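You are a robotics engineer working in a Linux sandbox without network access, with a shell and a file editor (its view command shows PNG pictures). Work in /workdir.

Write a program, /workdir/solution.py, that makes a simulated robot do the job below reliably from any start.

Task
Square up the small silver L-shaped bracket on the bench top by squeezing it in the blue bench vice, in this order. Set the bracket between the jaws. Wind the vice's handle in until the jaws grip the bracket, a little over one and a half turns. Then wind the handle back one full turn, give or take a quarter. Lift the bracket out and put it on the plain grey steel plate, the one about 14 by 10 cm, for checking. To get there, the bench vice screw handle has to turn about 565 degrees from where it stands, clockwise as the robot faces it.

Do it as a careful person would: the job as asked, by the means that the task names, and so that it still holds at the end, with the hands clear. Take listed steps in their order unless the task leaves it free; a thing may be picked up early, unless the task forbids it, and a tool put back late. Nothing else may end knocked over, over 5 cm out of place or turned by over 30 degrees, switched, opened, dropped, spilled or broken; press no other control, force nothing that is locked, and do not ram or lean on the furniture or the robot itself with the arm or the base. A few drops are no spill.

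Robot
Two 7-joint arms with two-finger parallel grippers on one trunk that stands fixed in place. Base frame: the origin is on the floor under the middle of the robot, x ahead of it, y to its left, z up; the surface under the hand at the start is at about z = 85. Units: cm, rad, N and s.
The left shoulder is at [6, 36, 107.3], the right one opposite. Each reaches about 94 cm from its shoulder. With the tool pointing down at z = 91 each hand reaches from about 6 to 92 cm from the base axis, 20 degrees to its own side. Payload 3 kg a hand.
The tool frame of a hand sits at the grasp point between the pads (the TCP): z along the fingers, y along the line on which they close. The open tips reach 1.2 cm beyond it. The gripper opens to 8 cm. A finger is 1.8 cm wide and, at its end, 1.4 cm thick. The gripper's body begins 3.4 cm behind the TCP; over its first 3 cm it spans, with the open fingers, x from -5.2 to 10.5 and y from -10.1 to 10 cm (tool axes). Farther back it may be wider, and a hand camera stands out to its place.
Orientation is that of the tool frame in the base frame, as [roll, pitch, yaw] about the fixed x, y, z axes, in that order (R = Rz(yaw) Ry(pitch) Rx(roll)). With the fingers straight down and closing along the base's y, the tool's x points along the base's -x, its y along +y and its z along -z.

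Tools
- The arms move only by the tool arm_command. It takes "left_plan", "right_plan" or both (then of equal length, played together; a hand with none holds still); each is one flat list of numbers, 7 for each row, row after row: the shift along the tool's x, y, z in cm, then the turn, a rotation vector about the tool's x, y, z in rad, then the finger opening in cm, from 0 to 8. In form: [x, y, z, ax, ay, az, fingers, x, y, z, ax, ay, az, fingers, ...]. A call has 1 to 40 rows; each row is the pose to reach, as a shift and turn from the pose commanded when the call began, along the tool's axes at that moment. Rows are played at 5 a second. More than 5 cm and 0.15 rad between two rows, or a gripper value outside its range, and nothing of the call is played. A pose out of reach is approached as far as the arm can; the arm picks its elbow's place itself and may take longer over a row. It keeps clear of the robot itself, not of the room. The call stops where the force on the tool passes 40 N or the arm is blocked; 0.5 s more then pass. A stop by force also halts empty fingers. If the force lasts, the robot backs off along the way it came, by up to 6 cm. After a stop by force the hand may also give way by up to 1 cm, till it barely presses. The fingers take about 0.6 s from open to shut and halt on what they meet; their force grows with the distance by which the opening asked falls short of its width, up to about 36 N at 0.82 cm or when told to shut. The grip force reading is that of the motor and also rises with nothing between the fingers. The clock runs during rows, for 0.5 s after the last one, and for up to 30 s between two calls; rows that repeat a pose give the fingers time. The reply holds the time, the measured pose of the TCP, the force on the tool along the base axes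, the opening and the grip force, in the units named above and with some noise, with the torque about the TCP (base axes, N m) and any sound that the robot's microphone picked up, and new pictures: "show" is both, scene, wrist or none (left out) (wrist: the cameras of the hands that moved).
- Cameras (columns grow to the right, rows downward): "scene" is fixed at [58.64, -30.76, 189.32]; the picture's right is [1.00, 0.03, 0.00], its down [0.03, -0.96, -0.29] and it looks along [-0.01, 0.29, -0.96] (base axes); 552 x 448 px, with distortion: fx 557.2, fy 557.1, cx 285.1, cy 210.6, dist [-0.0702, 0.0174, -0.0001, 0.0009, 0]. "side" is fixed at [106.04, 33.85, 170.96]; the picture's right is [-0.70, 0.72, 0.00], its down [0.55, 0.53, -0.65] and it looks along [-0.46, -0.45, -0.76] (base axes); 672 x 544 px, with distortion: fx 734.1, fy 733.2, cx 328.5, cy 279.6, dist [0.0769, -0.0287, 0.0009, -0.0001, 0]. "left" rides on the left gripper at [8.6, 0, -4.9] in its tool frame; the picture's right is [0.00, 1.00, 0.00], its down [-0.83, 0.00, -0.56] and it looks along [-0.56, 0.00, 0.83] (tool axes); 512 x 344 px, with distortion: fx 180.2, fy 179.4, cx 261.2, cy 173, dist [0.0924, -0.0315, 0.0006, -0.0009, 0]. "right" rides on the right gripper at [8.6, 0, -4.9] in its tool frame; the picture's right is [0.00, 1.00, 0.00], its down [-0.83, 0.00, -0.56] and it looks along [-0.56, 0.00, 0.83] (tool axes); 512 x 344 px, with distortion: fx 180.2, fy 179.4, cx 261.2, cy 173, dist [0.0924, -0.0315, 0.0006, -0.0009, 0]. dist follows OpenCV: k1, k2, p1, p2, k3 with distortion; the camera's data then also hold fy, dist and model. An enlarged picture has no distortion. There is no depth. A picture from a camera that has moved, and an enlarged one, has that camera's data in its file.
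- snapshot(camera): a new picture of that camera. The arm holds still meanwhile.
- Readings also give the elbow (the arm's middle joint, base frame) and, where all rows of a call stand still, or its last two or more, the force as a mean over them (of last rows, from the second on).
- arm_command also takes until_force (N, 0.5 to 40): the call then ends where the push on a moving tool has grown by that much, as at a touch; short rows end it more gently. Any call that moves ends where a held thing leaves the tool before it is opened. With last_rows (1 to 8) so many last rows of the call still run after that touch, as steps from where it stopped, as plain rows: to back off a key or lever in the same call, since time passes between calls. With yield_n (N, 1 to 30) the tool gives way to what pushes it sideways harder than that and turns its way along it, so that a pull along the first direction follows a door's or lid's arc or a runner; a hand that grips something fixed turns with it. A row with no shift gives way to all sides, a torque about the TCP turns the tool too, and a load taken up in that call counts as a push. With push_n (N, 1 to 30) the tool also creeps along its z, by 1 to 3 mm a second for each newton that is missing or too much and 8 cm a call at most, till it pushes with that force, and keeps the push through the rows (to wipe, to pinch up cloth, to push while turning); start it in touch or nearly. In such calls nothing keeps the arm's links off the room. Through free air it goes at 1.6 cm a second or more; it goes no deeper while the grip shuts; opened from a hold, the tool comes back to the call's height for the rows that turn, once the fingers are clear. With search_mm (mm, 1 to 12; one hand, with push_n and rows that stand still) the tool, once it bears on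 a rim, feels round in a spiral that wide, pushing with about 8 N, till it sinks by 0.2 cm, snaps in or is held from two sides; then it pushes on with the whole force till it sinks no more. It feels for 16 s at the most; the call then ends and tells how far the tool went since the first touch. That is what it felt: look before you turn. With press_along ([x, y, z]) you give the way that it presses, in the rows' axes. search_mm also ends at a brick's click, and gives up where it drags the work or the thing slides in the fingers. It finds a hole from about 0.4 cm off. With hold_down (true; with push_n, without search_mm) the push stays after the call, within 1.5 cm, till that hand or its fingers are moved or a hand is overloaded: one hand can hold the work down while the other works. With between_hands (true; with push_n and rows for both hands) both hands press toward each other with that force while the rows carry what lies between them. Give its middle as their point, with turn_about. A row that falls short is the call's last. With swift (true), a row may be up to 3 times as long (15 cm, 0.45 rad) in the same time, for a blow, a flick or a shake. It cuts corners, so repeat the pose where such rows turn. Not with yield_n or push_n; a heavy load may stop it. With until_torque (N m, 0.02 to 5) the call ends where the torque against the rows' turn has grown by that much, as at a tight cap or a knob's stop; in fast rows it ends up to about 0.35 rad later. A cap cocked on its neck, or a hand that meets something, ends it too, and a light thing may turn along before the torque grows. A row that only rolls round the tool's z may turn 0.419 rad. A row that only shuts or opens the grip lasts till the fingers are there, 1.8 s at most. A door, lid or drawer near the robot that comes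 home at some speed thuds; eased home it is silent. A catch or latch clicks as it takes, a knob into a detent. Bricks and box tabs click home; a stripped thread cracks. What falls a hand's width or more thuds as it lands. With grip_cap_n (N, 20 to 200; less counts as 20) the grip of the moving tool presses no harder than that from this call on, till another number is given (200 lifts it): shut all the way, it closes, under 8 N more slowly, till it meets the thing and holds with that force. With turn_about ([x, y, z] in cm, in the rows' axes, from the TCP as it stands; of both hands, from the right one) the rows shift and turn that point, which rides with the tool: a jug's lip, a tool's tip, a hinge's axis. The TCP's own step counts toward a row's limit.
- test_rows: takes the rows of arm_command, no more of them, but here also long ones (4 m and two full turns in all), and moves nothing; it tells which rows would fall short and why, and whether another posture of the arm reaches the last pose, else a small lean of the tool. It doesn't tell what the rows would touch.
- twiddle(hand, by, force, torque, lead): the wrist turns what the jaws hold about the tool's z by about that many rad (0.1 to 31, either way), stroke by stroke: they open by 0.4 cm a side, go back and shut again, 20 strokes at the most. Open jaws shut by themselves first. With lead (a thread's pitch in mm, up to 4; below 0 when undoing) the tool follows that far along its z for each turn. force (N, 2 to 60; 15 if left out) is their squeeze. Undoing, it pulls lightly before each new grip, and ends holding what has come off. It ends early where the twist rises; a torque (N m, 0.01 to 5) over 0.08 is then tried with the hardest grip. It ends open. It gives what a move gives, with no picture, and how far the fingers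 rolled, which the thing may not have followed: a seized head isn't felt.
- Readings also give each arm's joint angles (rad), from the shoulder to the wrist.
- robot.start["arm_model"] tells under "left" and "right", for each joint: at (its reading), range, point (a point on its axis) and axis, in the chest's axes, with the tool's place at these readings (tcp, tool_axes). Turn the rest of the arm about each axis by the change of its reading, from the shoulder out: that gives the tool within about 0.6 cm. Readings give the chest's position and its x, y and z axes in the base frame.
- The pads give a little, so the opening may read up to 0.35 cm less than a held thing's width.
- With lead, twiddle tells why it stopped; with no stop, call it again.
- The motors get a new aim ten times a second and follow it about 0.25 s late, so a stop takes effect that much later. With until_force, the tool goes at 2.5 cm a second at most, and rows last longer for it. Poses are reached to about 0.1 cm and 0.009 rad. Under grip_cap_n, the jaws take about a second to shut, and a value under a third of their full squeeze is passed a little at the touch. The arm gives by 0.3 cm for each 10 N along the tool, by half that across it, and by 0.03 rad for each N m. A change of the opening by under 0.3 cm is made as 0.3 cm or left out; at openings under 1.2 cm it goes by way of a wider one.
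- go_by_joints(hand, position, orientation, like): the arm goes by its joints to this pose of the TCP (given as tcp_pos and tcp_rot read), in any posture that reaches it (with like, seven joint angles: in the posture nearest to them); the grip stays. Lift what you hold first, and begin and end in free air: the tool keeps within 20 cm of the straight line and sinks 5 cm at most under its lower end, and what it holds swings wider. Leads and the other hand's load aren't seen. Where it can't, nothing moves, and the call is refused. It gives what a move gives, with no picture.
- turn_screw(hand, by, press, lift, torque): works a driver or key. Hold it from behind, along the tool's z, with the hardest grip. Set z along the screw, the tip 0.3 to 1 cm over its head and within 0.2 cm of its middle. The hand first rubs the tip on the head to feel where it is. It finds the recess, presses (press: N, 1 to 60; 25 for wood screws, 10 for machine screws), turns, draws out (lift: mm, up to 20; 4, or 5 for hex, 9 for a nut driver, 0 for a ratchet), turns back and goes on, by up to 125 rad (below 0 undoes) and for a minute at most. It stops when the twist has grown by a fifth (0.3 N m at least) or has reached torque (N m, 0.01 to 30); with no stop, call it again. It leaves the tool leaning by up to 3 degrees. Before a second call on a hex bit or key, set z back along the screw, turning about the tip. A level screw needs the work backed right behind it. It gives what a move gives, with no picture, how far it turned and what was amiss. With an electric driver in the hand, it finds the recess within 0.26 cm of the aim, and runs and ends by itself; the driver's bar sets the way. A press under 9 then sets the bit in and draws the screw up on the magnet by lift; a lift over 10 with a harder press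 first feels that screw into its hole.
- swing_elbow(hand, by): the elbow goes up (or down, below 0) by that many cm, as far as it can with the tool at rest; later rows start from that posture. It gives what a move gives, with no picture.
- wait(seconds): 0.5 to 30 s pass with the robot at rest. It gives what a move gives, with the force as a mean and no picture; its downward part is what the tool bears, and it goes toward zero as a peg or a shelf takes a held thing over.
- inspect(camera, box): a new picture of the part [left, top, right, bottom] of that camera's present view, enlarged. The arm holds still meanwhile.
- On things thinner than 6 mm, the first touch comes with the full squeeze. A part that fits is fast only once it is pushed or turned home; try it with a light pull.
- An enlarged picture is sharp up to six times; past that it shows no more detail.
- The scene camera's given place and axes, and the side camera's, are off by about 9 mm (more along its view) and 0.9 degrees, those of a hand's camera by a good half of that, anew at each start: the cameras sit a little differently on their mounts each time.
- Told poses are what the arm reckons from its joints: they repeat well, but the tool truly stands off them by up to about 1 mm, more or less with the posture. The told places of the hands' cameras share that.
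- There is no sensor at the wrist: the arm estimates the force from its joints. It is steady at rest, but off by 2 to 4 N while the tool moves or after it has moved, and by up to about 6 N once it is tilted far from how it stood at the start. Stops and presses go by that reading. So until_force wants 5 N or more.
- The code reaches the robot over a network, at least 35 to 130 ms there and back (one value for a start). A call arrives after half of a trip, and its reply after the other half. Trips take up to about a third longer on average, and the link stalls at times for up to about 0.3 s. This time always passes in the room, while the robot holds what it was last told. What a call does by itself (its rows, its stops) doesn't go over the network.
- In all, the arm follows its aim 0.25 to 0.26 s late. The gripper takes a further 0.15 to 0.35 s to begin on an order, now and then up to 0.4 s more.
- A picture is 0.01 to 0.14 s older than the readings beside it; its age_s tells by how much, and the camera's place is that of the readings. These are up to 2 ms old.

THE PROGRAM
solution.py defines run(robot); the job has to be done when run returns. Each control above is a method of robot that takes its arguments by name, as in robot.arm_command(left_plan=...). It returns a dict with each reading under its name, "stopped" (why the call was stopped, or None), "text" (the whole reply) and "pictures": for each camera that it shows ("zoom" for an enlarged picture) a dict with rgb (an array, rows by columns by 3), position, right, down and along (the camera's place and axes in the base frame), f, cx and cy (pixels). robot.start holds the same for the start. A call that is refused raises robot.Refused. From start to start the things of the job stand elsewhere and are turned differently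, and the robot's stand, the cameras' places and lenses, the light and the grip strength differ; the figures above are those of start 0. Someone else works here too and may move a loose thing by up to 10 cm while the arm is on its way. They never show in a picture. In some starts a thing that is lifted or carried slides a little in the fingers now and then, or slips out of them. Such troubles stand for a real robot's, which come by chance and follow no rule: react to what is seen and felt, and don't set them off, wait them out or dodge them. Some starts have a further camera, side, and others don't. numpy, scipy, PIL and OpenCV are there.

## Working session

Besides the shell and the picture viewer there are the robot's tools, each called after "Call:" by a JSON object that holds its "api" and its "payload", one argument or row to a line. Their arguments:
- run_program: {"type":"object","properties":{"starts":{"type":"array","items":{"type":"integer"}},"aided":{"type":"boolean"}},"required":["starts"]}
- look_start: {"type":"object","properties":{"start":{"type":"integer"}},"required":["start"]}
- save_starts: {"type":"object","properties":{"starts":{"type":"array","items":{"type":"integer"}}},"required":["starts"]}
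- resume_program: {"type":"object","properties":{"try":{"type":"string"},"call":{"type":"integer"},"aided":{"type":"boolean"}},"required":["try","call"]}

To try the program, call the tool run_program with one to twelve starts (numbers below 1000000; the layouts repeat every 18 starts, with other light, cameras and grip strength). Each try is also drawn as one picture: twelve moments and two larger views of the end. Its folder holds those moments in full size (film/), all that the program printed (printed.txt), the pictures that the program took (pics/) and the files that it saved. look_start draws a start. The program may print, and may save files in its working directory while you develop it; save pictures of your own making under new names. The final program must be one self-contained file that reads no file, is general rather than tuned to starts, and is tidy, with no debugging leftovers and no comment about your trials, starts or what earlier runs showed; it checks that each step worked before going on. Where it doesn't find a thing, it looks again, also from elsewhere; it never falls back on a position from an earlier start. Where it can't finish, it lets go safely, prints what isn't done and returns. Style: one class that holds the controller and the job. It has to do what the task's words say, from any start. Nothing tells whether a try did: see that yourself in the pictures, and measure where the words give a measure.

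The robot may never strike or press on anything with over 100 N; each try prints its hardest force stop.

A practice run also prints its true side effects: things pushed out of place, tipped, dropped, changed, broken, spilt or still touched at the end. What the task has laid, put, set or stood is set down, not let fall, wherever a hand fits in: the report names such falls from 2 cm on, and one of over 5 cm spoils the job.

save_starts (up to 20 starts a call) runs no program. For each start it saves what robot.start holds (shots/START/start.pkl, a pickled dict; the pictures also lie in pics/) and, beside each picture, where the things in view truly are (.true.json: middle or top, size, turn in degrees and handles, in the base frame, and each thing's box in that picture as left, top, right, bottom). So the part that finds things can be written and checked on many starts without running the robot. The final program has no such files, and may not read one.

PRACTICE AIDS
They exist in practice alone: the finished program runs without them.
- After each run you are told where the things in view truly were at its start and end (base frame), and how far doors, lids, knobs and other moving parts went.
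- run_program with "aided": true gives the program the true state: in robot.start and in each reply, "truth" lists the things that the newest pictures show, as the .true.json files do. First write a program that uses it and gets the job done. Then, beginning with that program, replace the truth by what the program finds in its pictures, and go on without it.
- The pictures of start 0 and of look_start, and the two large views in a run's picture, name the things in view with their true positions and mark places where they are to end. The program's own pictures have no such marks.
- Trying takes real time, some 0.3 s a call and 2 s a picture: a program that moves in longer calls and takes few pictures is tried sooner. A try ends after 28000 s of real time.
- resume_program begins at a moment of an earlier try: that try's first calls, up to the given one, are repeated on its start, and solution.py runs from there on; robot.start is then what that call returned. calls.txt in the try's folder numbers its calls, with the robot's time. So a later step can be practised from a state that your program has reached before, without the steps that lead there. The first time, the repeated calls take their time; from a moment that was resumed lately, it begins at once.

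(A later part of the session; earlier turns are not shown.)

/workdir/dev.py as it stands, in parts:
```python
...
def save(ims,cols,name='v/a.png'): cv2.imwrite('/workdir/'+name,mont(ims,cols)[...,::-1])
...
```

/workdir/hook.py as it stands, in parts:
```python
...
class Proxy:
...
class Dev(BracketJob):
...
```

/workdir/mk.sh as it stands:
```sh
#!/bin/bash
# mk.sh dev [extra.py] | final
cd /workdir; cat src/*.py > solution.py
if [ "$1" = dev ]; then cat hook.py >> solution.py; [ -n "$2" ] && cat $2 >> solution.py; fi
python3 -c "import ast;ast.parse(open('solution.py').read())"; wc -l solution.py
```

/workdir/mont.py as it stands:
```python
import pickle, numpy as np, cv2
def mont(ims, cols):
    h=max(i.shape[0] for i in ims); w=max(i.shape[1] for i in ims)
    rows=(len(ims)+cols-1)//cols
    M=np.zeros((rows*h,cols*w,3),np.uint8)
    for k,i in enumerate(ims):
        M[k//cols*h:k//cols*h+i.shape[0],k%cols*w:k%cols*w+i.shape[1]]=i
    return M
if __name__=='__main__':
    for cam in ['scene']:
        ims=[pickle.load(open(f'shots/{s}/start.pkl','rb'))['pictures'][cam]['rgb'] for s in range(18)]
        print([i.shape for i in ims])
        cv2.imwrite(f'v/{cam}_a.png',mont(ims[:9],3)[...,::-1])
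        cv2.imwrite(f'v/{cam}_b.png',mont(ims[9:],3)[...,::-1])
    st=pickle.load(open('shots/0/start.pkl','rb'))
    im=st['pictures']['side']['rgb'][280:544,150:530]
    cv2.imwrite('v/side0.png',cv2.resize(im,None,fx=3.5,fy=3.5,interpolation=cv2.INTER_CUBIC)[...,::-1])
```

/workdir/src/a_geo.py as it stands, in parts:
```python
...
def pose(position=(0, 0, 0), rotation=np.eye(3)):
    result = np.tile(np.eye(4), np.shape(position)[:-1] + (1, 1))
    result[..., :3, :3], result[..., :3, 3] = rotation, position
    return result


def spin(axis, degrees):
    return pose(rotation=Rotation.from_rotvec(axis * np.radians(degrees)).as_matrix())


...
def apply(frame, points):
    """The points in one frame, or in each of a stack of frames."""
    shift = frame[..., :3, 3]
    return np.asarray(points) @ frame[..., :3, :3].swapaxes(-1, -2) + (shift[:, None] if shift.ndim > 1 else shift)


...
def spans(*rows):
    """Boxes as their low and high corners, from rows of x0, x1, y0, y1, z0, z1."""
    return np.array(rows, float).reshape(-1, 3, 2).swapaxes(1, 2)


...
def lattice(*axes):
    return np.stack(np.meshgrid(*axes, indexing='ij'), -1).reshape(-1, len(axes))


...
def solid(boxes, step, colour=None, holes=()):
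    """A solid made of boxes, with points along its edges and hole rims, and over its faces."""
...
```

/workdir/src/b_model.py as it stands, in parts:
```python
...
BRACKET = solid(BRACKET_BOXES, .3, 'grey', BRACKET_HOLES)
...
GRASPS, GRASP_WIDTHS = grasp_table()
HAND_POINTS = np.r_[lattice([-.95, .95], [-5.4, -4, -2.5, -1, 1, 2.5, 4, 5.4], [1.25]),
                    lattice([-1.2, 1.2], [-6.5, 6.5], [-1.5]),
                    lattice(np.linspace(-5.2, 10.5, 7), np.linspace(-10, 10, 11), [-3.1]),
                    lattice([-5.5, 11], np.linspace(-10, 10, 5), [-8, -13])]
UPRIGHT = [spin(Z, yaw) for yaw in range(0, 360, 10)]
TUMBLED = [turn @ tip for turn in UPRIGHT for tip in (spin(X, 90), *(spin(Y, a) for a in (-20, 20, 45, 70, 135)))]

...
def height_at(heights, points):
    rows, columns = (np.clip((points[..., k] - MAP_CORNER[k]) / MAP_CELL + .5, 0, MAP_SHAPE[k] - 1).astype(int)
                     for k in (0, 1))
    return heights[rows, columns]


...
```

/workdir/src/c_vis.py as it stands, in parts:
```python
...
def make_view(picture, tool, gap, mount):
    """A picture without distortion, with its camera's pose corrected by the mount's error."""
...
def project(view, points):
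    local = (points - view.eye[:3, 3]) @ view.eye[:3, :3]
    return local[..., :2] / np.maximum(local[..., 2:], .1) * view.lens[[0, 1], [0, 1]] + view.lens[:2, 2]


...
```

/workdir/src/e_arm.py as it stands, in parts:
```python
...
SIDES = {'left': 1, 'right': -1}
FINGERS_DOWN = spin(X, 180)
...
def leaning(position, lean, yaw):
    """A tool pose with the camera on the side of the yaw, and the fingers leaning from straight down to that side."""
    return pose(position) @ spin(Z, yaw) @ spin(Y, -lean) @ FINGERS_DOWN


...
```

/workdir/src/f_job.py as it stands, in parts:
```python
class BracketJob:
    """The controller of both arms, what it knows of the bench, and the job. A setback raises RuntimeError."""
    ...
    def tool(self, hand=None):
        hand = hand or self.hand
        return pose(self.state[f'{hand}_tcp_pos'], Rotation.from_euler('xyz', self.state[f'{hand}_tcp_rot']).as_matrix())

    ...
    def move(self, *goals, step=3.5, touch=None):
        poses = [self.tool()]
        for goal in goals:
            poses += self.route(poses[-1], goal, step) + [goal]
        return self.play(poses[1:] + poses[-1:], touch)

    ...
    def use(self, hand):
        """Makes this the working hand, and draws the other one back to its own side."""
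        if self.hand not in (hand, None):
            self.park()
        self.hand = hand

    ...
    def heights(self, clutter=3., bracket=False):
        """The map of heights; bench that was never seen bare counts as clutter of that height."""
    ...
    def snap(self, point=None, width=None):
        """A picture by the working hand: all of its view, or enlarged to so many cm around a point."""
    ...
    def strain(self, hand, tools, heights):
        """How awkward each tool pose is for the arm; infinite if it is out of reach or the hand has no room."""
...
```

Call:
{"api": "run_program", "payload": {
  "starts": [8,12,13,17],
  "aided": true
}}

```text
start 8: the program ran to its end; ended at 441 s after 292 calls; force stops 0; side effects: none; picture: runs/011_start8/film.png
truly, at the start (base frame, cm): rough bracket middle [80.0, -6.0, 87.0], turned 90.0 degrees; bench vice top [74.7, 15.0, 95.3], turned -90.0 degrees; bench vice screw handle middle [51.9, 15.0, 97.3], turned to -0.0 degrees (shut 0.0, open 360.0); bright steel plate middle [79.0, -21.0, 85.6], turned -180.0 degrees; bench vice jaw middle [69.4, 15.0, 94.7], slid to -0.0 (shut 1.1, open -5.0); sanding block middle [60.0, -35.0, 86.5], turned 90.0 degrees
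truly, at the end (base frame, cm): rough bracket middle [79.0, -20.9, 88.2], turned 90.0 degrees; bench vice top [74.7, 15.0, 95.3], turned -90.0 degrees; bench vice screw handle middle [51.9, 16.6, 92.2], turned to 215.1 degrees (shut 0.0, open 360.0); bright steel plate middle [79.0, -21.0, 85.6], turned -180.0 degrees; sanding block middle [60.0, -35.0, 86.5], turned 90.0 degrees; bench vice jaw middle [69.6, 15.0, 94.7], slid to 0.24 (shut 1.1, open -5.0); rusty shaft middle [75.0, -38.0, 86.1], turned 90.0 degrees; oilstone middle [75.0, -57.0, 86.0], turned 86.0 degrees
truly, parts that move: bench vice screw handle turns from 0 (shut) to 360 (open) degrees: -0 at the start, -1.9 to 576.5 on the way, 215.1 at the end; bench vice jaw slides from 11 (shut) to -50 (open) mm: -0 at the start, -0 to 6.4 on the way, 2.4 at the end; ultrasonic bath timer dial turns from 0 (shut) to 60 (open) degrees: 0 at the start, 0 to 0 on the way, 0 at the end; ultrasonic bath start button slides from 0 (shut) to 4 (open) mm: -0 at the start, -0 to -0 on the way, -0 at the end; ultrasonic bath lid turns from 0 (shut) to 105 (open) degrees: -0 at the start, -0 to -0 on the way, -0 at the end
The bracket was squeezed in the vice and lies on the plate.

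start 12: the program ran to its end; ended at 523 s after 338 calls; force stops 0; side effects: none; picture: runs/011_start12/film.png
truly, at the start (base frame, cm): rough bracket middle [85.0, -11.0, 87.0], turned 90.0 degrees; bench vice top [79.7, 10.0, 95.3], turned -90.0 degrees; bench vice screw handle middle [56.9, 10.0, 97.3], turned to -0.0 degrees (shut 0.0, open 360.0); bright steel plate middle [84.0, -26.0, 85.6], turned -180.0 degrees; bench vice jaw middle [74.4, 10.0, 94.7], slid to -0.0 (shut 1.1, open -5.0); sanding block middle [65.0, -40.0, 86.5], turned 90.0 degrees
truly, at the end (base frame, cm): rough bracket middle [84.1, -26.0, 88.2], turned 90.0 degrees; bench vice top [79.7, 10.0, 95.3], turned -90.0 degrees; bench vice screw handle middle [56.9, 11.7, 92.2], turned to 215.9 degrees (shut 0.0, open 360.0); bright steel plate middle [84.0, -26.0, 85.6], turned -180.0 degrees; sanding block middle [65.0, -40.0, 86.5], turned 90.0 degrees; bench vice jaw middle [74.6, 10.0, 94.7], slid to 0.24 (shut 1.1, open -5.0); rusty shaft middle [80.0, -43.0, 86.1], turned 90.0 degrees
truly, parts that move: bench vice screw handle turns from 0 (shut) to 360 (open) degrees: -0 at the start, -1.3 to 577 on the way, 215.9 at the end; bench vice jaw slides from 11 (shut) to -50 (open) mm: -0 at the start, -0 to 6.4 on the way, 2.4 at the end; ultrasonic bath timer dial turns from 0 (shut) to 60 (open) degrees: 0 at the start, 0 to 0 on the way, 0 at the end; ultrasonic bath start button slides from 0 (shut) to 4 (open) mm: -0 at the start, -0 to -0 on the way, -0 at the end; ultrasonic bath lid turns from 0 (shut) to 105 (open) degrees: -0 at the start, -0 to -0 on the way, -0 at the end
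On the way to the plate: it slipped out of the fingers; trying again.
On the way to the plate: the bracket is not where it was; trying again.
On the way to the plate: it slipped out of the fingers; trying again.
The bracket was squeezed in the vice and lies on the plate.

start 13: the program ran to its end; ended at 190 s after 153 calls; force stops 0; side effects: rough bracket1 was dragged, not carried; picture: runs/011_start13/film.png
truly, at the start (base frame, cm): rough bracket middle [85.0, -11.0, 87.0], turned 90.0 degrees; bench vice top [79.7, 10.0, 95.3], turned -90.0 degrees; bench vice screw handle middle [56.9, 10.0, 97.3], turned to -0.0 degrees (shut 0.0, open 360.0); bright steel plate middle [84.0, -26.0, 85.6], turned -180.0 degrees; sanding block middle [65.0, -40.0, 86.5], turned 90.0 degrees; bench vice jaw middle [74.4, 10.0, 94.7], slid to -0.0 (shut 1.1, open -5.0)
truly, at the end (base frame, cm): rough bracket middle [92.5, -4.8, 87.0], turned 91.0 degrees; bench vice top [79.7, 10.0, 95.3], turned -90.0 degrees; bench vice screw handle middle [56.9, 10.0, 97.3], turned to -0.0 degrees (shut 0.0, open 360.0); bright steel plate middle [84.0, -26.0, 85.6], turned -180.0 degrees; sanding block middle [65.0, -40.0, 86.5], turned 90.0 degrees; bench vice jaw middle [74.4, 10.0, 94.7], slid to -0.0 (shut 1.1, open -5.0); rusty shaft middle [80.0, -43.0, 86.1], turned 90.0 degrees
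truly, parts that move: bench vice screw handle turns from 0 (shut) to 360 (open) degrees: -0 at the start, -0 to -0 on the way, -0 at the end; bench vice jaw slides from 11 (shut) to -50 (open) mm: -0 at the start, -0 to -0 on the way, -0 at the end; ultrasonic bath timer dial turns from 0 (shut) to 60 (open) degrees: 0 at the start, 0 to 0 on the way, 0 at the end; ultrasonic bath start button slides from 0 (shut) to 4 (open) mm: -0 at the start, -0 to -0 on the way, -0 at the end; ultrasonic bath lid turns from 0 (shut) to 105 (open) degrees: -0 at the start, -0 to -0 on the way, -0 at the end
On the way to the vice: the bracket is not where it was; trying again.
On the way to the vice: no hand can carry the bracket from where it is; trying again.
On the way to the vice: no hand can carry the bracket from where it is; trying again.
On the way to the vice: no hand can carry the bracket from where it is; trying again.
On the way to the vice: no hand can carry the bracket from where it is; trying again.
On the way to the vice: no hand can carry the bracket from where it is; trying again.
On the way to the vice: no hand can carry the bracket from where it is; trying again.
On the way to the vice: no hand can carry the bracket from where it is; trying again.
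On the way to the vice: no hand can carry the bracket from where it is; trying again.
On the way to the vice: no hand can carry the bracket from where it is; trying again.
On the way to the vice: no hand can carry the bracket from where it is; trying again.
On the way to the vice: no hand can carry the bracket from where it is; trying again.
Gave up: the bracket does not get to the vice. Not done: set the bracket between the jaws and wind them shut on it; wind the handle back one turn; put the bracket on the plate.

start 17: the program ran to its end; ended at 507 s after 350 calls; force stops 0; side effects: none; picture: runs/011_start17/film.png
truly, at the start (base frame, cm): rough bracket middle [90.0, -6.0, 87.0], turned 90.0 degrees; bench vice top [84.7, 15.0, 95.3], turned -90.0 degrees; bench vice screw handle middle [61.9, 15.0, 97.3], turned to -0.0 degrees (shut 0.0, open 360.0); bright steel plate middle [89.0, -21.0, 85.6], turned -180.0 degrees; sanding block middle [70.0, -35.0, 86.5], turned 90.0 degrees; bench vice jaw middle [79.4, 15.0, 94.7], slid to -0.0 (shut 1.1, open -5.0)
truly, at the end (base frame, cm): rough bracket middle [89.0, -20.9, 88.2], turned 90.0 degrees; bench vice top [84.7, 15.0, 95.3], turned -90.0 degrees; bench vice screw handle middle [61.9, 16.7, 92.2], turned to 215.9 degrees (shut 0.0, open 360.0); bright steel plate middle [89.0, -21.0, 85.6], turned -180.0 degrees; sanding block middle [70.0, -35.0, 86.5], turned 90.0 degrees; bench vice jaw middle [79.6, 15.0, 94.7], slid to 0.24 (shut 1.1, open -5.0); rusty shaft middle [85.0, -38.0, 86.1], turned 90.0 degrees
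truly, parts that move: bench vice screw handle turns from 0 (shut) to 360 (open) degrees: -0 at the start, -2.9 to 576.1 on the way, 215.9 at the end; bench vice jaw slides from 11 (shut) to -50 (open) mm: -0 at the start, -0 to 6.4 on the way, 2.4 at the end; ultrasonic bath timer dial turns from 0 (shut) to 60 (open) degrees: 0 at the start, 0 to 0 on the way, 0 at the end; ultrasonic bath start button slides from 0 (shut) to 4 (open) mm: -0 at the start, -0 to -0 on the way, -0 at the end; dot marker mark button slides from 0 (shut) to 4 (open) mm: -0 at the start, -0 to -0 on the way, -0 at the end
On the way to the plate: the bracket is not where it was; trying again.
The bracket was squeezed in the vice and lies on the plate.
```

```bash
cd /workdir; awk '/> bring vice/{f=1} f' runs/011_start13/log.txt | grep -v "polish br 1 \[13" | cut -c1-200 | head -42; echo ....; awk '/> bring plate/{f=1} f' runs/011_start12/log.txt | grep -v "   c[0-9].*n[0-9] " | cut -c1-170; echo ...;  awk '/> bring plate/{f=1} f' runs/011_start17/log.txt | grep -B12 -A8 "< X" | cut -c1-170
```

```text
> bring vice
> find_bracket
    c39 t53 r n8 [74.89, -15.36, 108.44] F [0.4, 0.8, 1.0] gap 8.01 [ 0.   0.3  0.3  1.8 -0.4  0.6 -2.6] 
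> examine 
    c42 t60 r n10 [74.22, -13.45, 97.51] F [0.5, 0.6, 2.1] gap 8.01 [ 0.1  0.5  0.2  1.9 -0.5  0.3 -2.5] 
    c45 t63 r n8 [79.89, -11.62, 96.51] F [1.2, 0.1, 1.3] gap 8.01 [ 0.1  0.6  0.2  1.6 -0.5  0.4 -2.5] 
    polish br 1 [15, 14] 0.66 [ 84.98 -11.13  86.89] [ 0.1 -0.3  0.2]
< examine (np.True_, '[ 84.98 -11.13  86.89] [0.  0.  0.2]') cpu0
> pick vice
< choose ('right', np.int64(41), '[79.66  9.67 97.19] [0.  0.  0.1]', True) cpu0
    c48 t66 r n8 [83.49, -11.12, 92.27] F [1.4, -0.8, 0.4] gap 8.01 [ 0.2  0.8  0.1  1.4 -0.5  0.5 -2.4] 
    TRUE rough bracket ([92.5, -4.8, 87.0], 91.0, 0)
    polish br 1 [16] 0.01 [ 85.85 -11.93  86.94] [ 0.   0.  -0.9]
< X pick the bracket is not where it was
> let_go
    c50 t67 r n3 [83.48, -11.11, 92.28] F [1.3, -0.6, 0.2] gap 8.01 [ 0.2  0.8  0.1  1.4 -0.5  0.5 -2.4] 
    c51 t68 r n4 [83.45, -11.09, 93.99] F [2.5, -1.5, 0.8] gap 8.01 [ 0.2  0.8  0.2  1.4 -0.5  0.5 -2.4] 
> find_bracket
> examine 
    c53 t71 r n9 [74.22, -13.49, 97.37] F [1.8, -0.4, 1.6] gap 8.01 [ 0.1  0.5  0.2  1.9 -0.6  0.3 -2.5] 
    c56 t73 r n8 [79.92, -11.61, 96.49] F [2.5, -0.2, 0.2] gap 8.01 [ 0.1  0.6  0.2  1.6 -0.5  0.4 -2.5] 
    polish br 1 [18, 17] 0.00 [ 84.49 -11.09  86.82] [5.3 3.  0.3]
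    polish br 9 [18, 17] 0.40 [92.57 -4.93 87.09] [ 2.2 -1.8  1.1]
    polish br 9 [18, 17] 0.39 [92.58 -4.92 87.04] [ 1.7 -1.4  1.1]
< examine (np.False_, '[ 84.98 -11.13  86.89] [0.  0.  0.2]') cpu14
    c59 t90 r n10 [79.96, -11.59, 108.44] F [1.8, -0.2, 2.1] gap 8.01 [ 0.1  0.5  0.3  1.5 -0.4  0.6 -2.7] 
    polish br 1 [19] 0.47 [92.49 -4.92 86.97] [ 0.   0.  -0.4]
    polish br 1 [19] 0.47 [92.51 -4.96 86.97] [0.  0.  0.6]
    polish br 1 [19] 0.35 [68.44  9.41 94.49] [ 0.   0.  92.6]
    polish br 1 [19] 0.13 [70.72  0.24 97.79] [ 0.   0.  59.5]
    polish br 1 [19] 0.15 [93.26 -5.17 86.97] [ 0.   0.  23.5]
    polish br 1 [19] 0.10 [81.15  7.58 98.34] [ 0.   0.  31.5]
    polish br 1 [19] 0.10 [91.51 -5.24 86.97] [   0.     0.  -177.5]
    polish br 1 [19] 0.09 [81.29 10.72 98.34] [ 0.   0.  19.3]
> examine 
    c62 t97 r n10 [81.79, -7.66, 97.49] F [2.0, 0.4, 0.9] gap 8.01 [ 0.2  0.7  0.2  1.4 -0.5  0.5 -2.6] 
    c65 t100 r n8 [87.51, -5.62, 98.0] F [3.2, 1.4, 0.4] gap 8.01 [ 0.2  1.   0.3  1.  -0.5  0.7 -2.7] 
    polish br 1 [21, 20] 0.69 [92.51 -5.01 86.9 ] [-0.  -0.3  0.7]
< examine (np.True_, '[92.51 -5.01 86.9 ] [0.  0.  0.7]') cpu0
> pick vice
< X choose no hand can carry the bracket from where it is
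< X pick no hand can carry the bracket from where it is
....
> bring plate
> find_bracket
> examine 
    c247 t362 l n21 [63.95, 20.92, 110.57] F [-0.2, -0.1, -1.4] gap 7.99 [ 0.3 -0.  -0.1  2.1 -0.1  0.7 -1.8] 
    c249 t366 l n14 [69.18, 12.56, 107.71] F [-0.5, 1.4, -2.1] gap 7.99 [ 0.4  0.2  0.   2.  -0.3  0.5 -2.7] 
    polish br 1 [25, 24] 0.66 [79.9   9.87 97.31] [-0.3  0.7  0.2]
< examine (np.True_, '[79.9   9.87 97.31] [0.  0.  0.2]') cpu0
> pick plate
< choose ('right', np.int64(41), '[ 84.05 -26.04  88.17] [0.  0.  0.2]', True) cpu0
    c255 t372 l n16 [54.14, 37.04, 116.06] F [0.3, 0.8, -0.2] gap 7.99 [ 0.1 -0.2 -0.1  2.1 -0.   1.3 -3.3] 
    c256 t378 joints [54.03, 37.02, 115.97] [ 0.  -0.3 -0.   2.1 -0.   1.3 -0. ] None
    c258 t383 r n22 [70.8, -4.66, 107.82] F [-0.8, -0.7, 0.1] gap 7.99 [ 0.4  0.4  0.1  1.7 -0.3  0.8 -1.5] 
    c260 t386 r n13 [78.4, 9.91, 102.77] F [-1.1, 0.3, 0.4] gap 7.99 [ 0.5  0.9  0.2  0.9 -0.5  0.9 -2.3] 
    polish br 1 [26] 0.58 [79.92  9.85 97.23] [0. 0. 0.]
    c263 t390 r n12g [78.44, 9.82, 98.14] F [-1.5, -0.3, 0.6] gap 7.99 [ 0.5  0.9  0.1  1.  -0.5  0.8 -2.3] 
    polish br 1 [27] 0.63 [79.9   9.86 97.25] [0.  0.  0.1]
    TRUE rough bracket ([80.0, 9.8, 97.3], 90.0, 0)
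    polish br 1 [28] 0.62 [79.87  9.74 97.23] [ 0.1  0.  -0.4]
< pick [0.81 0.09 1.46] [179.8 -30.    0.7] cpu1
> put plate
< choose ('right', np.int64(0), '[ 84.05 -26.04  88.17] [0.  0.  0.2]', True) cpu0
    c268 t396 r n31 [81.01, -12.5, 101.46] F [-0.3, -0.6, 0.2] gap 4.63 [ 0.2  0.6  0.2  1.5 -0.5  0.5 -2.5] stopped in row 15 (right hand): the held thing left the tool;
< X put it slipped out of the fingers
> let_go
> find_bracket
> examine 
    TRUE rough bracket ([78.3, -10.4, 87.0], 33.0, 0)
    polish br 1 [30, 29] 0.02 [ 81.4  -11.55  86.87] [-8.5 -2.4 -0.1]
    polish br 9 [30, 29] 0.72 [ 78.22 -10.48  86.99] [ -0.1   0.1 -57.3]
< examine (np.True_, '[ 78.22 -10.48  86.99] [  0.    0.  -57.3]') cpu3
> pick plate
< choose ('right', np.int64(47), '[ 84.05 -26.04  88.17] [0.  0.  0.2]', True) cpu0
    c279 t414 r n19 [77.33, -9.18, 92.37] F [0.5, -0.2, -0.7] gap 7.99 [ 0.3  0.8  0.1  1.2 -0.2  1.1 -1.7] 
    TRUE rough bracket ([82.6, -15.0, 87.0], 34.0, 0)
    polish br 1 [31] 0.03 [ 79.15 -11.47  86.82] [  0.    0.  -55.3]
< X pick the bracket is not where it was
> let_go
> find_bracket
> examine 
    c284 t421 r n19 [67.59, -13.06, 97.52] F [-1.0, 0.6, 1.1] gap 7.99 [ 0.2  0.3  0.1  2.1 -0.6  0.2 -2.4] 
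    polish br 1 [33, 32] 0.00 [ 77.89 -10.51  86.63] [ 10.8   5.9 -60.6]
    polish br 9 [33, 32] 0.58 [ 82.55 -15.06  86.92] [  0.5   0.3 -55.6]
    polish br 9 [33, 32] 0.58 [ 82.55 -15.06  86.93] [  0.5   0.3 -55.6]
< examine (np.True_, '[ 82.55 -15.06  86.93] [  0.    0.  -55.6]') cpu16
> pick plate
< choose ('right', np.int64(43), '[ 84.05 -26.04  88.17] [0.  0.  0.2]', True) cpu0
    c290 t444 r n19 [81.67, -13.84, 92.18] F [-0.2, -0.2, -1.3] gap 7.99 [ 0.4  0.9 -0.1  1.1 -0.4  1.1 -1.6] 
    polish br 1 [34] 0.71 [ 82.51 -14.92  86.94] [  0.    0.  -55.5]
    c293 t448 r n12g [81.66, -13.67, 87.83] F [-1.4, -0.5, 1.0] gap 7.99 [ 0.4  1.  -0.1  1.1 -0.4  1.  -1.6] 
    polish br 1 [35] 0.74 [ 82.51 -14.92  86.94] [  0.    0.  -55.3]
    polish br 1 [36] 0.74 [ 82.48 -14.92  86.89] [  0.    0.  -55.2]
< pick [1.02 0.05 1.46] [179.8 -22.6  -0.2] cpu1
> put plate
< choose ('right', np.int64(0), '[ 84.05 -26.04  88.17] [0.  0.  0.2]', True) cpu0
    c298 t455 r n18 [82.49, -24.76, 91.67] F [-0.7, -0.8, 2.1] gap 0.0 [-0.   0.7  0.2  1.5 -0.4  0.6 -2.6] stopped in row 13 (right hand): the held thing left the tool; 
< X put it slipped out of the fingers
> let_go
> find_bracket
> examine 
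    TRUE rough bracket ([83.3, -24.3, 88.2], 76.0, 0)
    polish br 1 [38, 37] 0.57 [ 83.19 -24.38  88.29] [ -0.9   0.4 -14.2]
    polish br 9 [38, 37] 0.57 [ 83.19 -24.4   88.28] [ -0.2   0.4 -14.1]
    polish br 9 [38, 37] 0.56 [ 83.19 -24.4   88.26] [ -0.    0.3 -14.1]
< examine (np.True_, '[ 83.19 -24.4   88.26] [  0.    0.  -14.1]') cpu19
> pick plate
< choose ('right', np.int64(43), '[ 84.05 -26.04  88.17] [0.  0.  0.2]', True) cpu0
    polish br 1 [39] 0.62 [ 83.18 -24.4   88.15] [  0.   0. -14.]
    c313 t491 r n12g [81.73, -24.0, 88.99] F [-1.7, -0.7, 0.3] gap 7.99 [ 0.1  0.7  0.1  1.6 -0.5  0.5 -2.4] 
    polish br 1 [40] 0.57 [ 83.17 -24.37  88.15] [  0.    0.  -13.8]
    TRUE rough bracket ([83.3, -24.5, 88.2], 76.0, 0)
    polish br 1 [41] 0.58 [ 83.18 -24.5   88.18] [ -0.    0.  -13.8]
< pick [1.11 0.04 1.34] [-179.8  -22.6   -0.4] cpu1
> put plate
< choose ('right', np.int64(0), '[ 84.05 -26.04  88.17] [0.  0.  0.2]', True) cpu0
    c318 t496 r n10 [82.55, -25.95, 91.41] F [-1.2, -0.8, -0.3] gap 6.0 [-0.1  0.7  0.3  1.6 -0.4  0.5 -2.7] 
> check_hold
    TRUE rough bracket ([84.1, -26.0, 90.6], 90.0, 0)
    polish br 1 [42] 0.57 [ 84.1 -26.   90.6] [-0.9  1.4  0.4]
    polish br 1 [42] 0.56 [ 84.06 -26.04  90.52] [ 0.2  0.6 -0.1]
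< check_hold [1.11 0.04 1.34] [-179.8  -22.6   -0.4] cpu0
> find_plate
    polish pl 1 [43] 0.73 [ 83.98 -26.05  84.97] [0.  0.  0.1]
< choose ('right', np.int64(0), '[ 83.98 -26.05  88.17] [0.  0.  0.1]', True) cpu0
    c323 t502 r n15g [82.48, -25.98, 89.0] F [-0.5, -1.1, 1.0] gap 6.0 [-0.1  0.8  0.2  1.6 -0.4  0.5 -2.7] stopped in row 14 (right hand): the force on the tool changed 
> find_bracket
> examine 
    TRUE rough bracket ([84.1, -26.0, 88.2], 90.0, 0)
    polish br 1 [45, 44] 0.64 [ 84.02 -26.07  88.15] [-0.  -0.   0.1]
< examine (np.True_, '[ 84.02 -26.07  88.15] [0.  0.  0.1]') cpu0
> find_plate
    polish pl 1 [46] 0.65 [ 83.95 -26.05  84.97] [ 0.   0.  -0.1]
< arrived True cpu0
> let_go
    c337 t518 r n16 [54.06, -36.85, 116.07] F [0.6, 0.1, -0.1] gap 7.99 [-0.3 -0.3  0.3  2.1  0.1  1.3 -3.1] 
    c338 t523 joints [54.01, -36.98, 115.97] [ 0.2 -0.3 -0.2  2.1 -0.1  1.3  0. ] None
...
< examine (np.True_, '[79.04 -5.98 87.  ] [0.  0.  0.8]') cpu0
> find_plate
    polish pl 1 [38] 0.74 [ 89.23 -20.88  84.75] [0. 0. 1.]
< arrived False cpu0
> pick plate
< choose ('right', np.int64(43), '[ 89.23 -20.88  87.95] [0. 0. 1.]', True) cpu0
    c306 t443 l n21 [53.93, 36.91, 115.67] F [-1.4, -1.3, -0.2] gap 7.99 [ 0.1 -0.3 -0.1  2.1 -0.   1.3 -3.5] 
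    c307 t448 joints [53.99, 36.96, 115.76] [ 0.2 -0.3 -0.2  2.1 -0.1  1.3  0. ] None
    c309 t453 r n21 [69.97, -16.0, 100.91] F [-1.4, -0.6, -0.6] gap 7.99 [ 0.1  0.3  0.2  1.9 -0.2  0.7 -1.7] 
    c311 t457 r n13 [77.54, -5.96, 92.34] F [1.8, 0.2, 0.1] gap 7.99 [ 0.2  0.7  0.3  1.5 -0.6  0.6 -2.4] 
    TRUE rough bracket ([72.1, -8.3, 87.0], 88.0, 0)
    polish br 1 [39] 0.01 [78.15 -7.14 87.15] [0.  0.  0.2]
< X pick the bracket is not where it was
> let_go
    c313 t458 r n3 [77.54, -5.96, 92.34] F [1.9, 0.0, 0.1] gap 7.99 [ 0.2  0.7  0.3  1.5 -0.6  0.6 -2.4] 
    c314 t460 r n4 [77.51, -5.96, 94.01] F [0.0, -0.6, 0.4] gap 7.99 [ 0.2  0.7  0.3  1.5 -0.6  0.6 -2.4] 
> find_bracket
> examine 
    c316 t462 r n9 [68.59, -9.15, 97.54] F [-1.1, -0.6, -1.8] gap 7.99 [ 0.1  0.4  0.3  2.  -0.7  0.3 -2.4] 
    c319 t465 r n8 [74.06, -6.9, 96.58] F [-1.9, -0.7, 0.4] gap 7.99 [ 0.1  0.5  0.3  1.8 -0.7  0.4 -2.4] 
    polish br 1 [41, 40] 0.00 [77.68 -6.68 87.02] [ -4.2 -10.    4.7]
```

View /workdir/runs/011_start13/film.png

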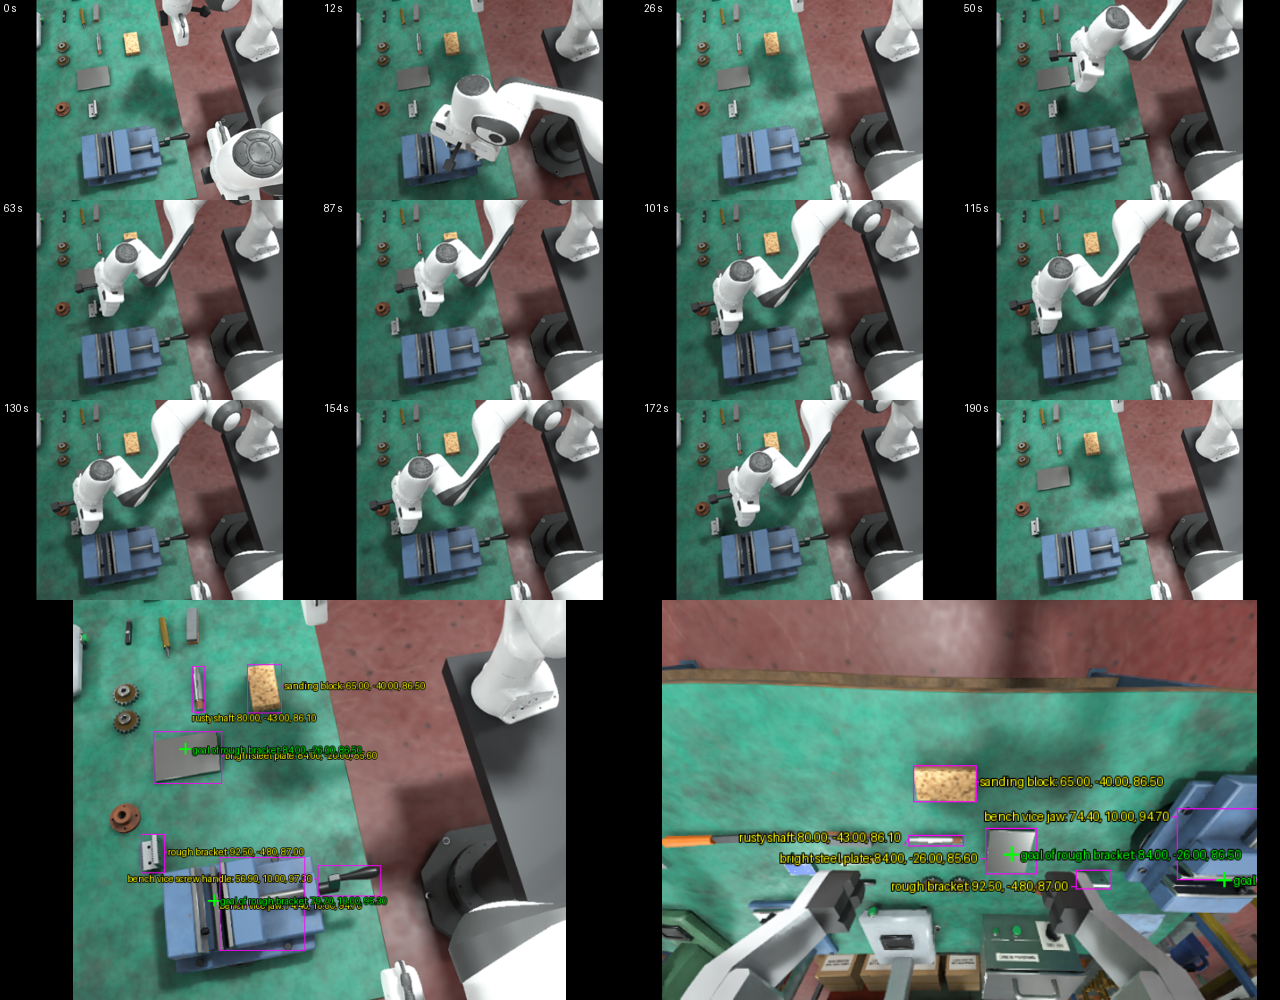

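```bash
cd /workdir; cat > /tmp/shape.py <<'EOF'

def run(robot):
    p = Proxy(robot); job = Dev(p); p.job = job
    job.use('left')
    job.move(pose((55, 22, 118)) @ spin(X, -35) @ spin(Z, 90) @ FINGERS_DOWN)
    job.move(pose((55, 22, 118)) @ spin(X, -55) @ spin(Z, 90) @ FINGERS_DOWN)
    out = []
    for yaw, lean in ((180, 0), (270, 0), (225, 0), (360, 0), (360, 40)):
        job.hand = 'right'
        job.move(leaning((55, -10, 106), lean, yaw))
        job.hand = 'left'
        v = job.snap(np.array([55, -10, 114.]), 48)
        out.append((_views[-1], job.tool('right')))
    _pk.dump(out, open('hand.pkl', 'wb'))
EOF
./mk.sh dev /tmp/shape.py
```

```text
1159 solution.py
```

Call:
{"api": "run_program", "payload": {
  "starts": [0]
}}

```text
start 0: the program ran to its end; ended at 22 s after 21 calls; force stops 0; side effects: none; picture: runs/012_start0/film.png
truly, at the start (base frame, cm): rough bracket middle [85.0, -11.0, 87.0], turned 90.0 degrees; bench vice top [79.7, 10.0, 95.3], turned -90.0 degrees; bench vice screw handle middle [56.9, 10.0, 97.3], turned to -0.0 degrees (shut 0.0, open 360.0); bright steel plate middle [84.0, -26.0, 85.6], turned -180.0 degrees; bench vice jaw middle [74.4, 10.0, 94.7], slid to -0.0 (shut 1.1, open -5.0); sanding block middle [65.0, -40.0, 86.5], turned 90.0 degrees
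truly, at the end (base frame, cm): rough bracket middle [85.0, -11.0, 87.0], turned 90.0 degrees; bench vice top [79.7, 10.0, 95.3], turned -90.0 degrees; bench vice screw handle middle [56.9, 10.0, 97.3], turned to -0.0 degrees (shut 0.0, open 360.0); bright steel plate middle [84.0, -26.0, 85.6], turned -180.0 degrees; bench vice jaw middle [74.4, 10.0, 94.7], slid to -0.0 (shut 1.1, open -5.0); sanding block middle [65.0, -40.0, 86.5], turned 90.0 degrees
truly, parts that move: bench vice screw handle turns from 0 (shut) to 360 (open) degrees: -0 at the start, -0 to -0 on the way, -0 at the end; bench vice jaw slides from 11 (shut) to -50 (open) mm: -0 at the start, -0 to -0 on the way, -0 at the end
```

```bash
cd /workdir; cat > t12.py <<'EOF'
from dev import *
out=pickle.load(open('runs/012_start0/hand.pkl','rb'))
cal=pickle.load(open('runs/006_start0/cal.pkl','rb'))[0][0]
M=solid(spans((-3.2,3.2,-10.1,10.1,-10,-3.4),(3,10.5,-2.5,2.5,-8,-3.4)),.5)
ims=[]
for d,t in out[:4]:
    w=make_view(d['pic'],d['tool'],d['gap'],cal)
    im=cv2.resize(w.rgb,None,fx=1.4,fy=1.4,interpolation=cv2.INTER_CUBIC)
    for u in project(w,apply(t,M.edges)): cv2.circle(im,tuple((((u+.5)*1.4-.5)*16).round().astype(int)),14,(255,0,0),-1,cv2.LINE_AA,4)
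    for u in project(w,apply(t,HAND_POINTS[:20])): cv2.circle(im,tuple((((u+.5)*1.4-.5)*16).round().astype(int)),20,(255,255,0),-1,cv2.LINE_AA,4)
    ims.append(im)
save(ims,2)
EOF
python3 t12.py
```

```text
(no output)
```

View /workdir/v/a.png

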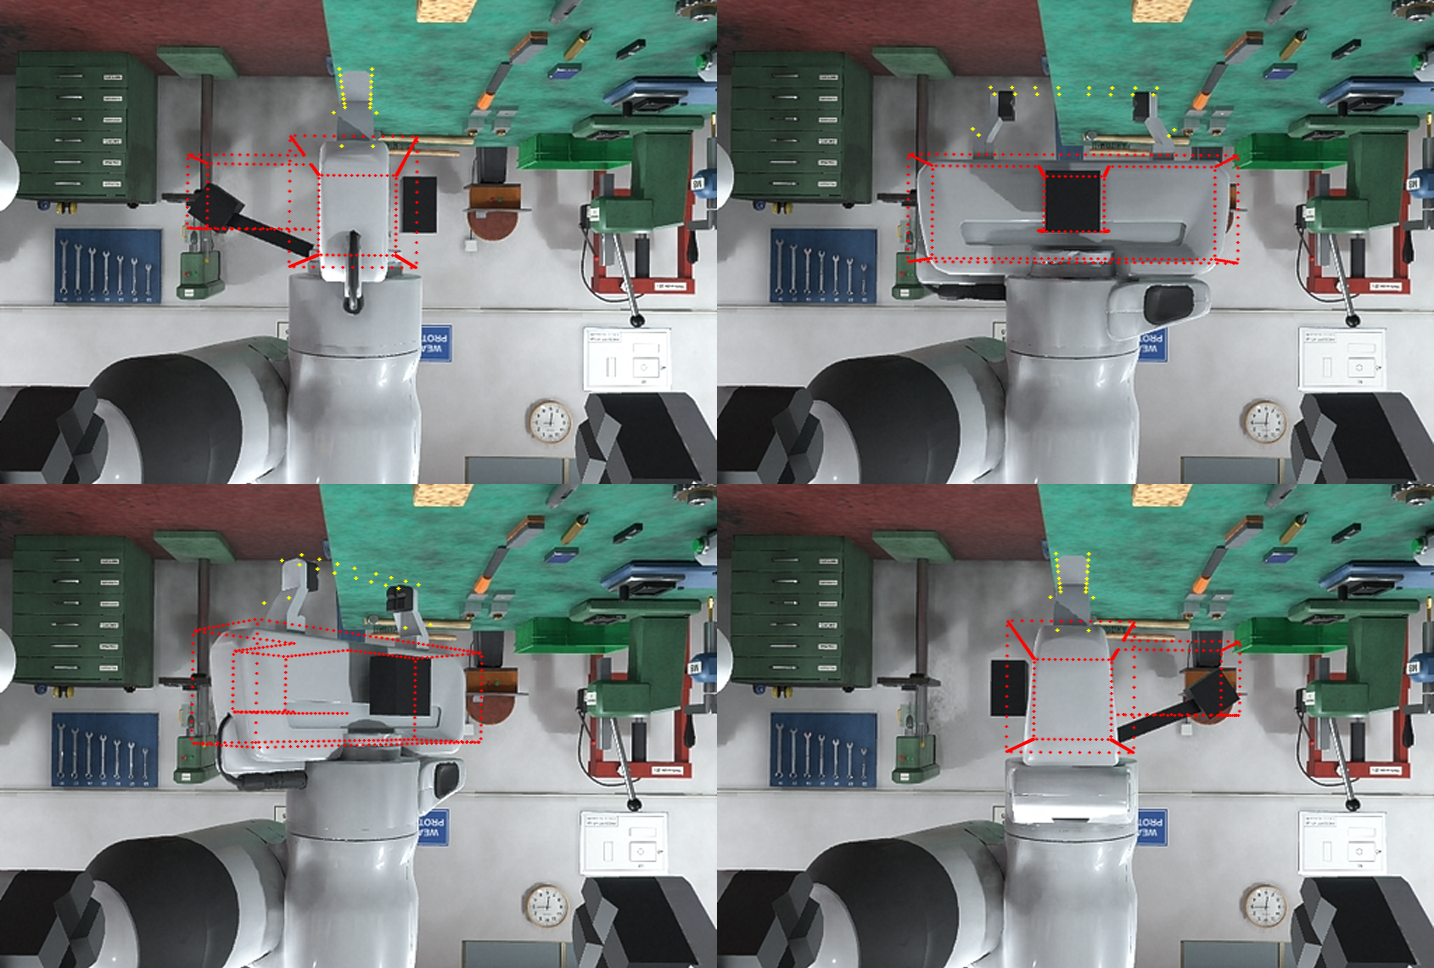

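```bash
cd /workdir; python3 - <<'EOF'
p='src/b_model.py'; s=open(p).read()
old=s[s.index("HAND_POINTS = np.r_["):s.index("UPRIGHT = ")]
new='''HAND_POINTS = np.r_[
    lattice([-.95, .95], [-5.4, -4, -2.5, -1, 1, 2.5, 4, 5.4], [1.25]), lattice([-1.2, 1.2], [-6.5, 6.5], [-1.5]),
    lattice([-2.3, 2.3], np.linspace(-10, 10, 15), [-3.2]), lattice([0], [-10.2, 10.2], [-3.2, -7, -11]),
    lattice([-3, 3], [-10.5, 10.5], np.linspace(-4.5, -12, 6)), lattice([-3.5, 3.5], [-9, -6, 6, 9], [-12, -15.5]),
    lattice([-5.3, 7, 10.7], [-2.3, 0, 2.3], [-3.8, -8.3]), lattice([-5, 5], [-3, 0, 3], [-12, -16, -20])]
'''
s=s.replace(old,new); open(p,'w').write(s)
EOF
cat >> dev.py <<'EOF'
class FakeRobot:
    def __init__(s,n): s.start=pickle.load(open(f'/workdir/shots/{n}/start.pkl','rb'))
def fakejob(run,n):
    D=pickle.load(open(f'/workdir/runs/{run}/views.pkl','rb')); j=BracketJob(FakeRobot(n))
    j.mounts,j.bench,j.bare=D['mounts'],D['bench'],D['bare'].copy(); j.vice=D['views'][-1]['vice']; j.plate=D['views'][-1]['plate']; return j
EOF
cat > t13.py <<'EOF'
from dev import *
import time
print(len(HAND_POINTS))
for run,n,c in (('011_start12',12,(85,-11)),('011_start17',17,(90,-6)),('011_start8',8,(80,-6))):
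    j=fakejob(run,n); H0=j.heights()
    print(run,'rows x from +10 to -10, cols y from +10 to -10')
    for dx in np.arange(10,-10.1,-1):
        row=''
        for dy in np.arange(10,-10.1,-1):
            if np.hypot(dx,dy)>10.3: row+='  '; continue
            b=pose((c[0]+dx,c[1]+dy,j.bench+2))
            if (height_at(H0,apply(b,BRACKET.edges*[1.1,1.1,1]))>j.bench+.1).mean()>.1: row+=' #'; continue
            ok={h:np.isfinite(j.strain(h,b@GRASPS,H0)) for h in SIDES}
            anyok=ok['left']|ok['right']
            ch='.' if (anyok&(GRASP_WIDTHS>2)).any() else 'l' if anyok.any() else None
            if ch is None:
                ch='X'
                for th in (15,30,45,60):
                    if any(np.isfinite(j.strain(h,b@pose(-1.5*X)@spin(Z,sg*th)@pose(1.5*X)@GRASPS[(GRASP_WIDTHS<2)&(abs(GRASPS[:,1,3])<.1)&(GRASPS[:,0,3]<0)],H0)).any() for h in SIDES for sg in (1,-1)): ch=str(th//15); break
            row+=' '+ch
        print('%3d'%(c[0]+dx),row)
EOF
python3 t13.py
```

```text
132
011_start12 rows x from +10 to -10, cols y from +10 to -10
 95                  X # # # #                
 94            X 4 X X . # # # # # #          
 93          X X 4 4 . . . . . . . . .        
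 92        X X X 4 4 . . . . . . . . . .      
 91      X X X X 4 3 . . . . . . . . . . .    
 90    # X X X 3 3 3 . . . . . . . . . . . .  
 89    # X X 2 2 2 2 . . . . . . . . . . . .  
 88    # X 2 2 2 2 1 . . . . . . . . . . . .  
 87  # # X 2 1 1 1 1 . . . . . . . . . . . . .
 86  # # 1 1 1 1 1 l . . . . . . . . . . . . .
 85  # # # l l l l l . . . . . . . . . . . . .
 84  # # # # l l l l . . . . . . . . . . . . .
 83  # # # # l l l l . . . . . . . . . . . . .
 82    # # # l l l l . . . . . . . . . . . .  
 81    # # # l l l l . . . . . . . . . . . .  
 80    # # # l l l l . . . . . . . . . . . .  
 79      # # l l l l . . . . . . . . . . .    
 78        # l l l l . . . . . . . . . .      
 77          l l l l . . . . . . . . .        
 76            l l l . . . . . . . .          
 75                  . . . . .                
011_start17 rows x from +10 to -10, cols y from +10 to -10
100                  X # # # #                
 99            X X X X X X # # # # #          
 98          X X X X X X X X X X X X X        
 97        X X X X X X X X X X X X X X X      
 96      X X X X X X X X X X X X X X . . .    
 95    # X X X X X X X X X X X . . . . . . .  
 94    # X X X X X X X X . . . . . . . . . .  
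 93    # X X X X X X 4 4 . . . . . . . . . .  
 92  # # X X X X 4 4 4 . . . . . . . . . . . .
 91  # # X X X X 4 . . . . . . . . . . . . . .
 90  # # # X X 4 4 . . . . . . . . . . . . . .
 89  # # # # X X 3 . . . . . . . . . . . . . .
 88  # # # # X 3 3 . . . . . . . . . . . . . .
 87    # # # 2 2 2 . . . . . . . . . . . . .  
 86    # # # 2 2 1 . . . . . . . . . . . . .  
 85    # # # 1 1 1 . . . . . . . . . . . . .  
 84      # # 1 l l . . . . . . . . . . . .    
 83        # l l l . . . . . . . . . . .      
 82          l l l . . . . . . . . . .        
 81            l l . . . . . . . . .          
 80                  . . . . .                
011_start8 rows x from +10 to -10, cols y from +10 to -10
 90                  X # # # #                
 89            X 3 X . . # # # # # #          
 88          X 3 2 2 . . . . . . . . .        
 87        X 2 2 2 2 . . . . . . . . . .      
 86      X 2 2 2 1 1 . . . . . . . . . . .    
 85    X X 1 1 1 1 1 . . . . . . . . . . . .  
 84    # # 1 1 l l l . . . . . . . . . . . .  
 83    # # l l l l l . . . . . . . . . . . .  
 82  # # # l l l l l . . . . . . . . . . . . .
 81  # # # l l l l l . . . . . . . . . . . . .
 80  # # # l l l l l . . . . . . . . . . . . .
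 79  # # # # l l l l . . . . . . . . . . . . .
 78  # # # # l l l l . . . . . . . . . . . . .
 77    # # # l l l l . . . . . . . . . . . .  
 76    # # # l l l l . . . . . . . . . . . .  
 75    # # # l l l l . . . . . . . . . . . .  
 74      # # l l l l . . . . . . . . . . .    
 73        # l l l l . . . . . . . . . .      
 72          l l l l . . . . . . . . .        
 71            l l l . . . . . . . .          
 70                  . . . . .                
```

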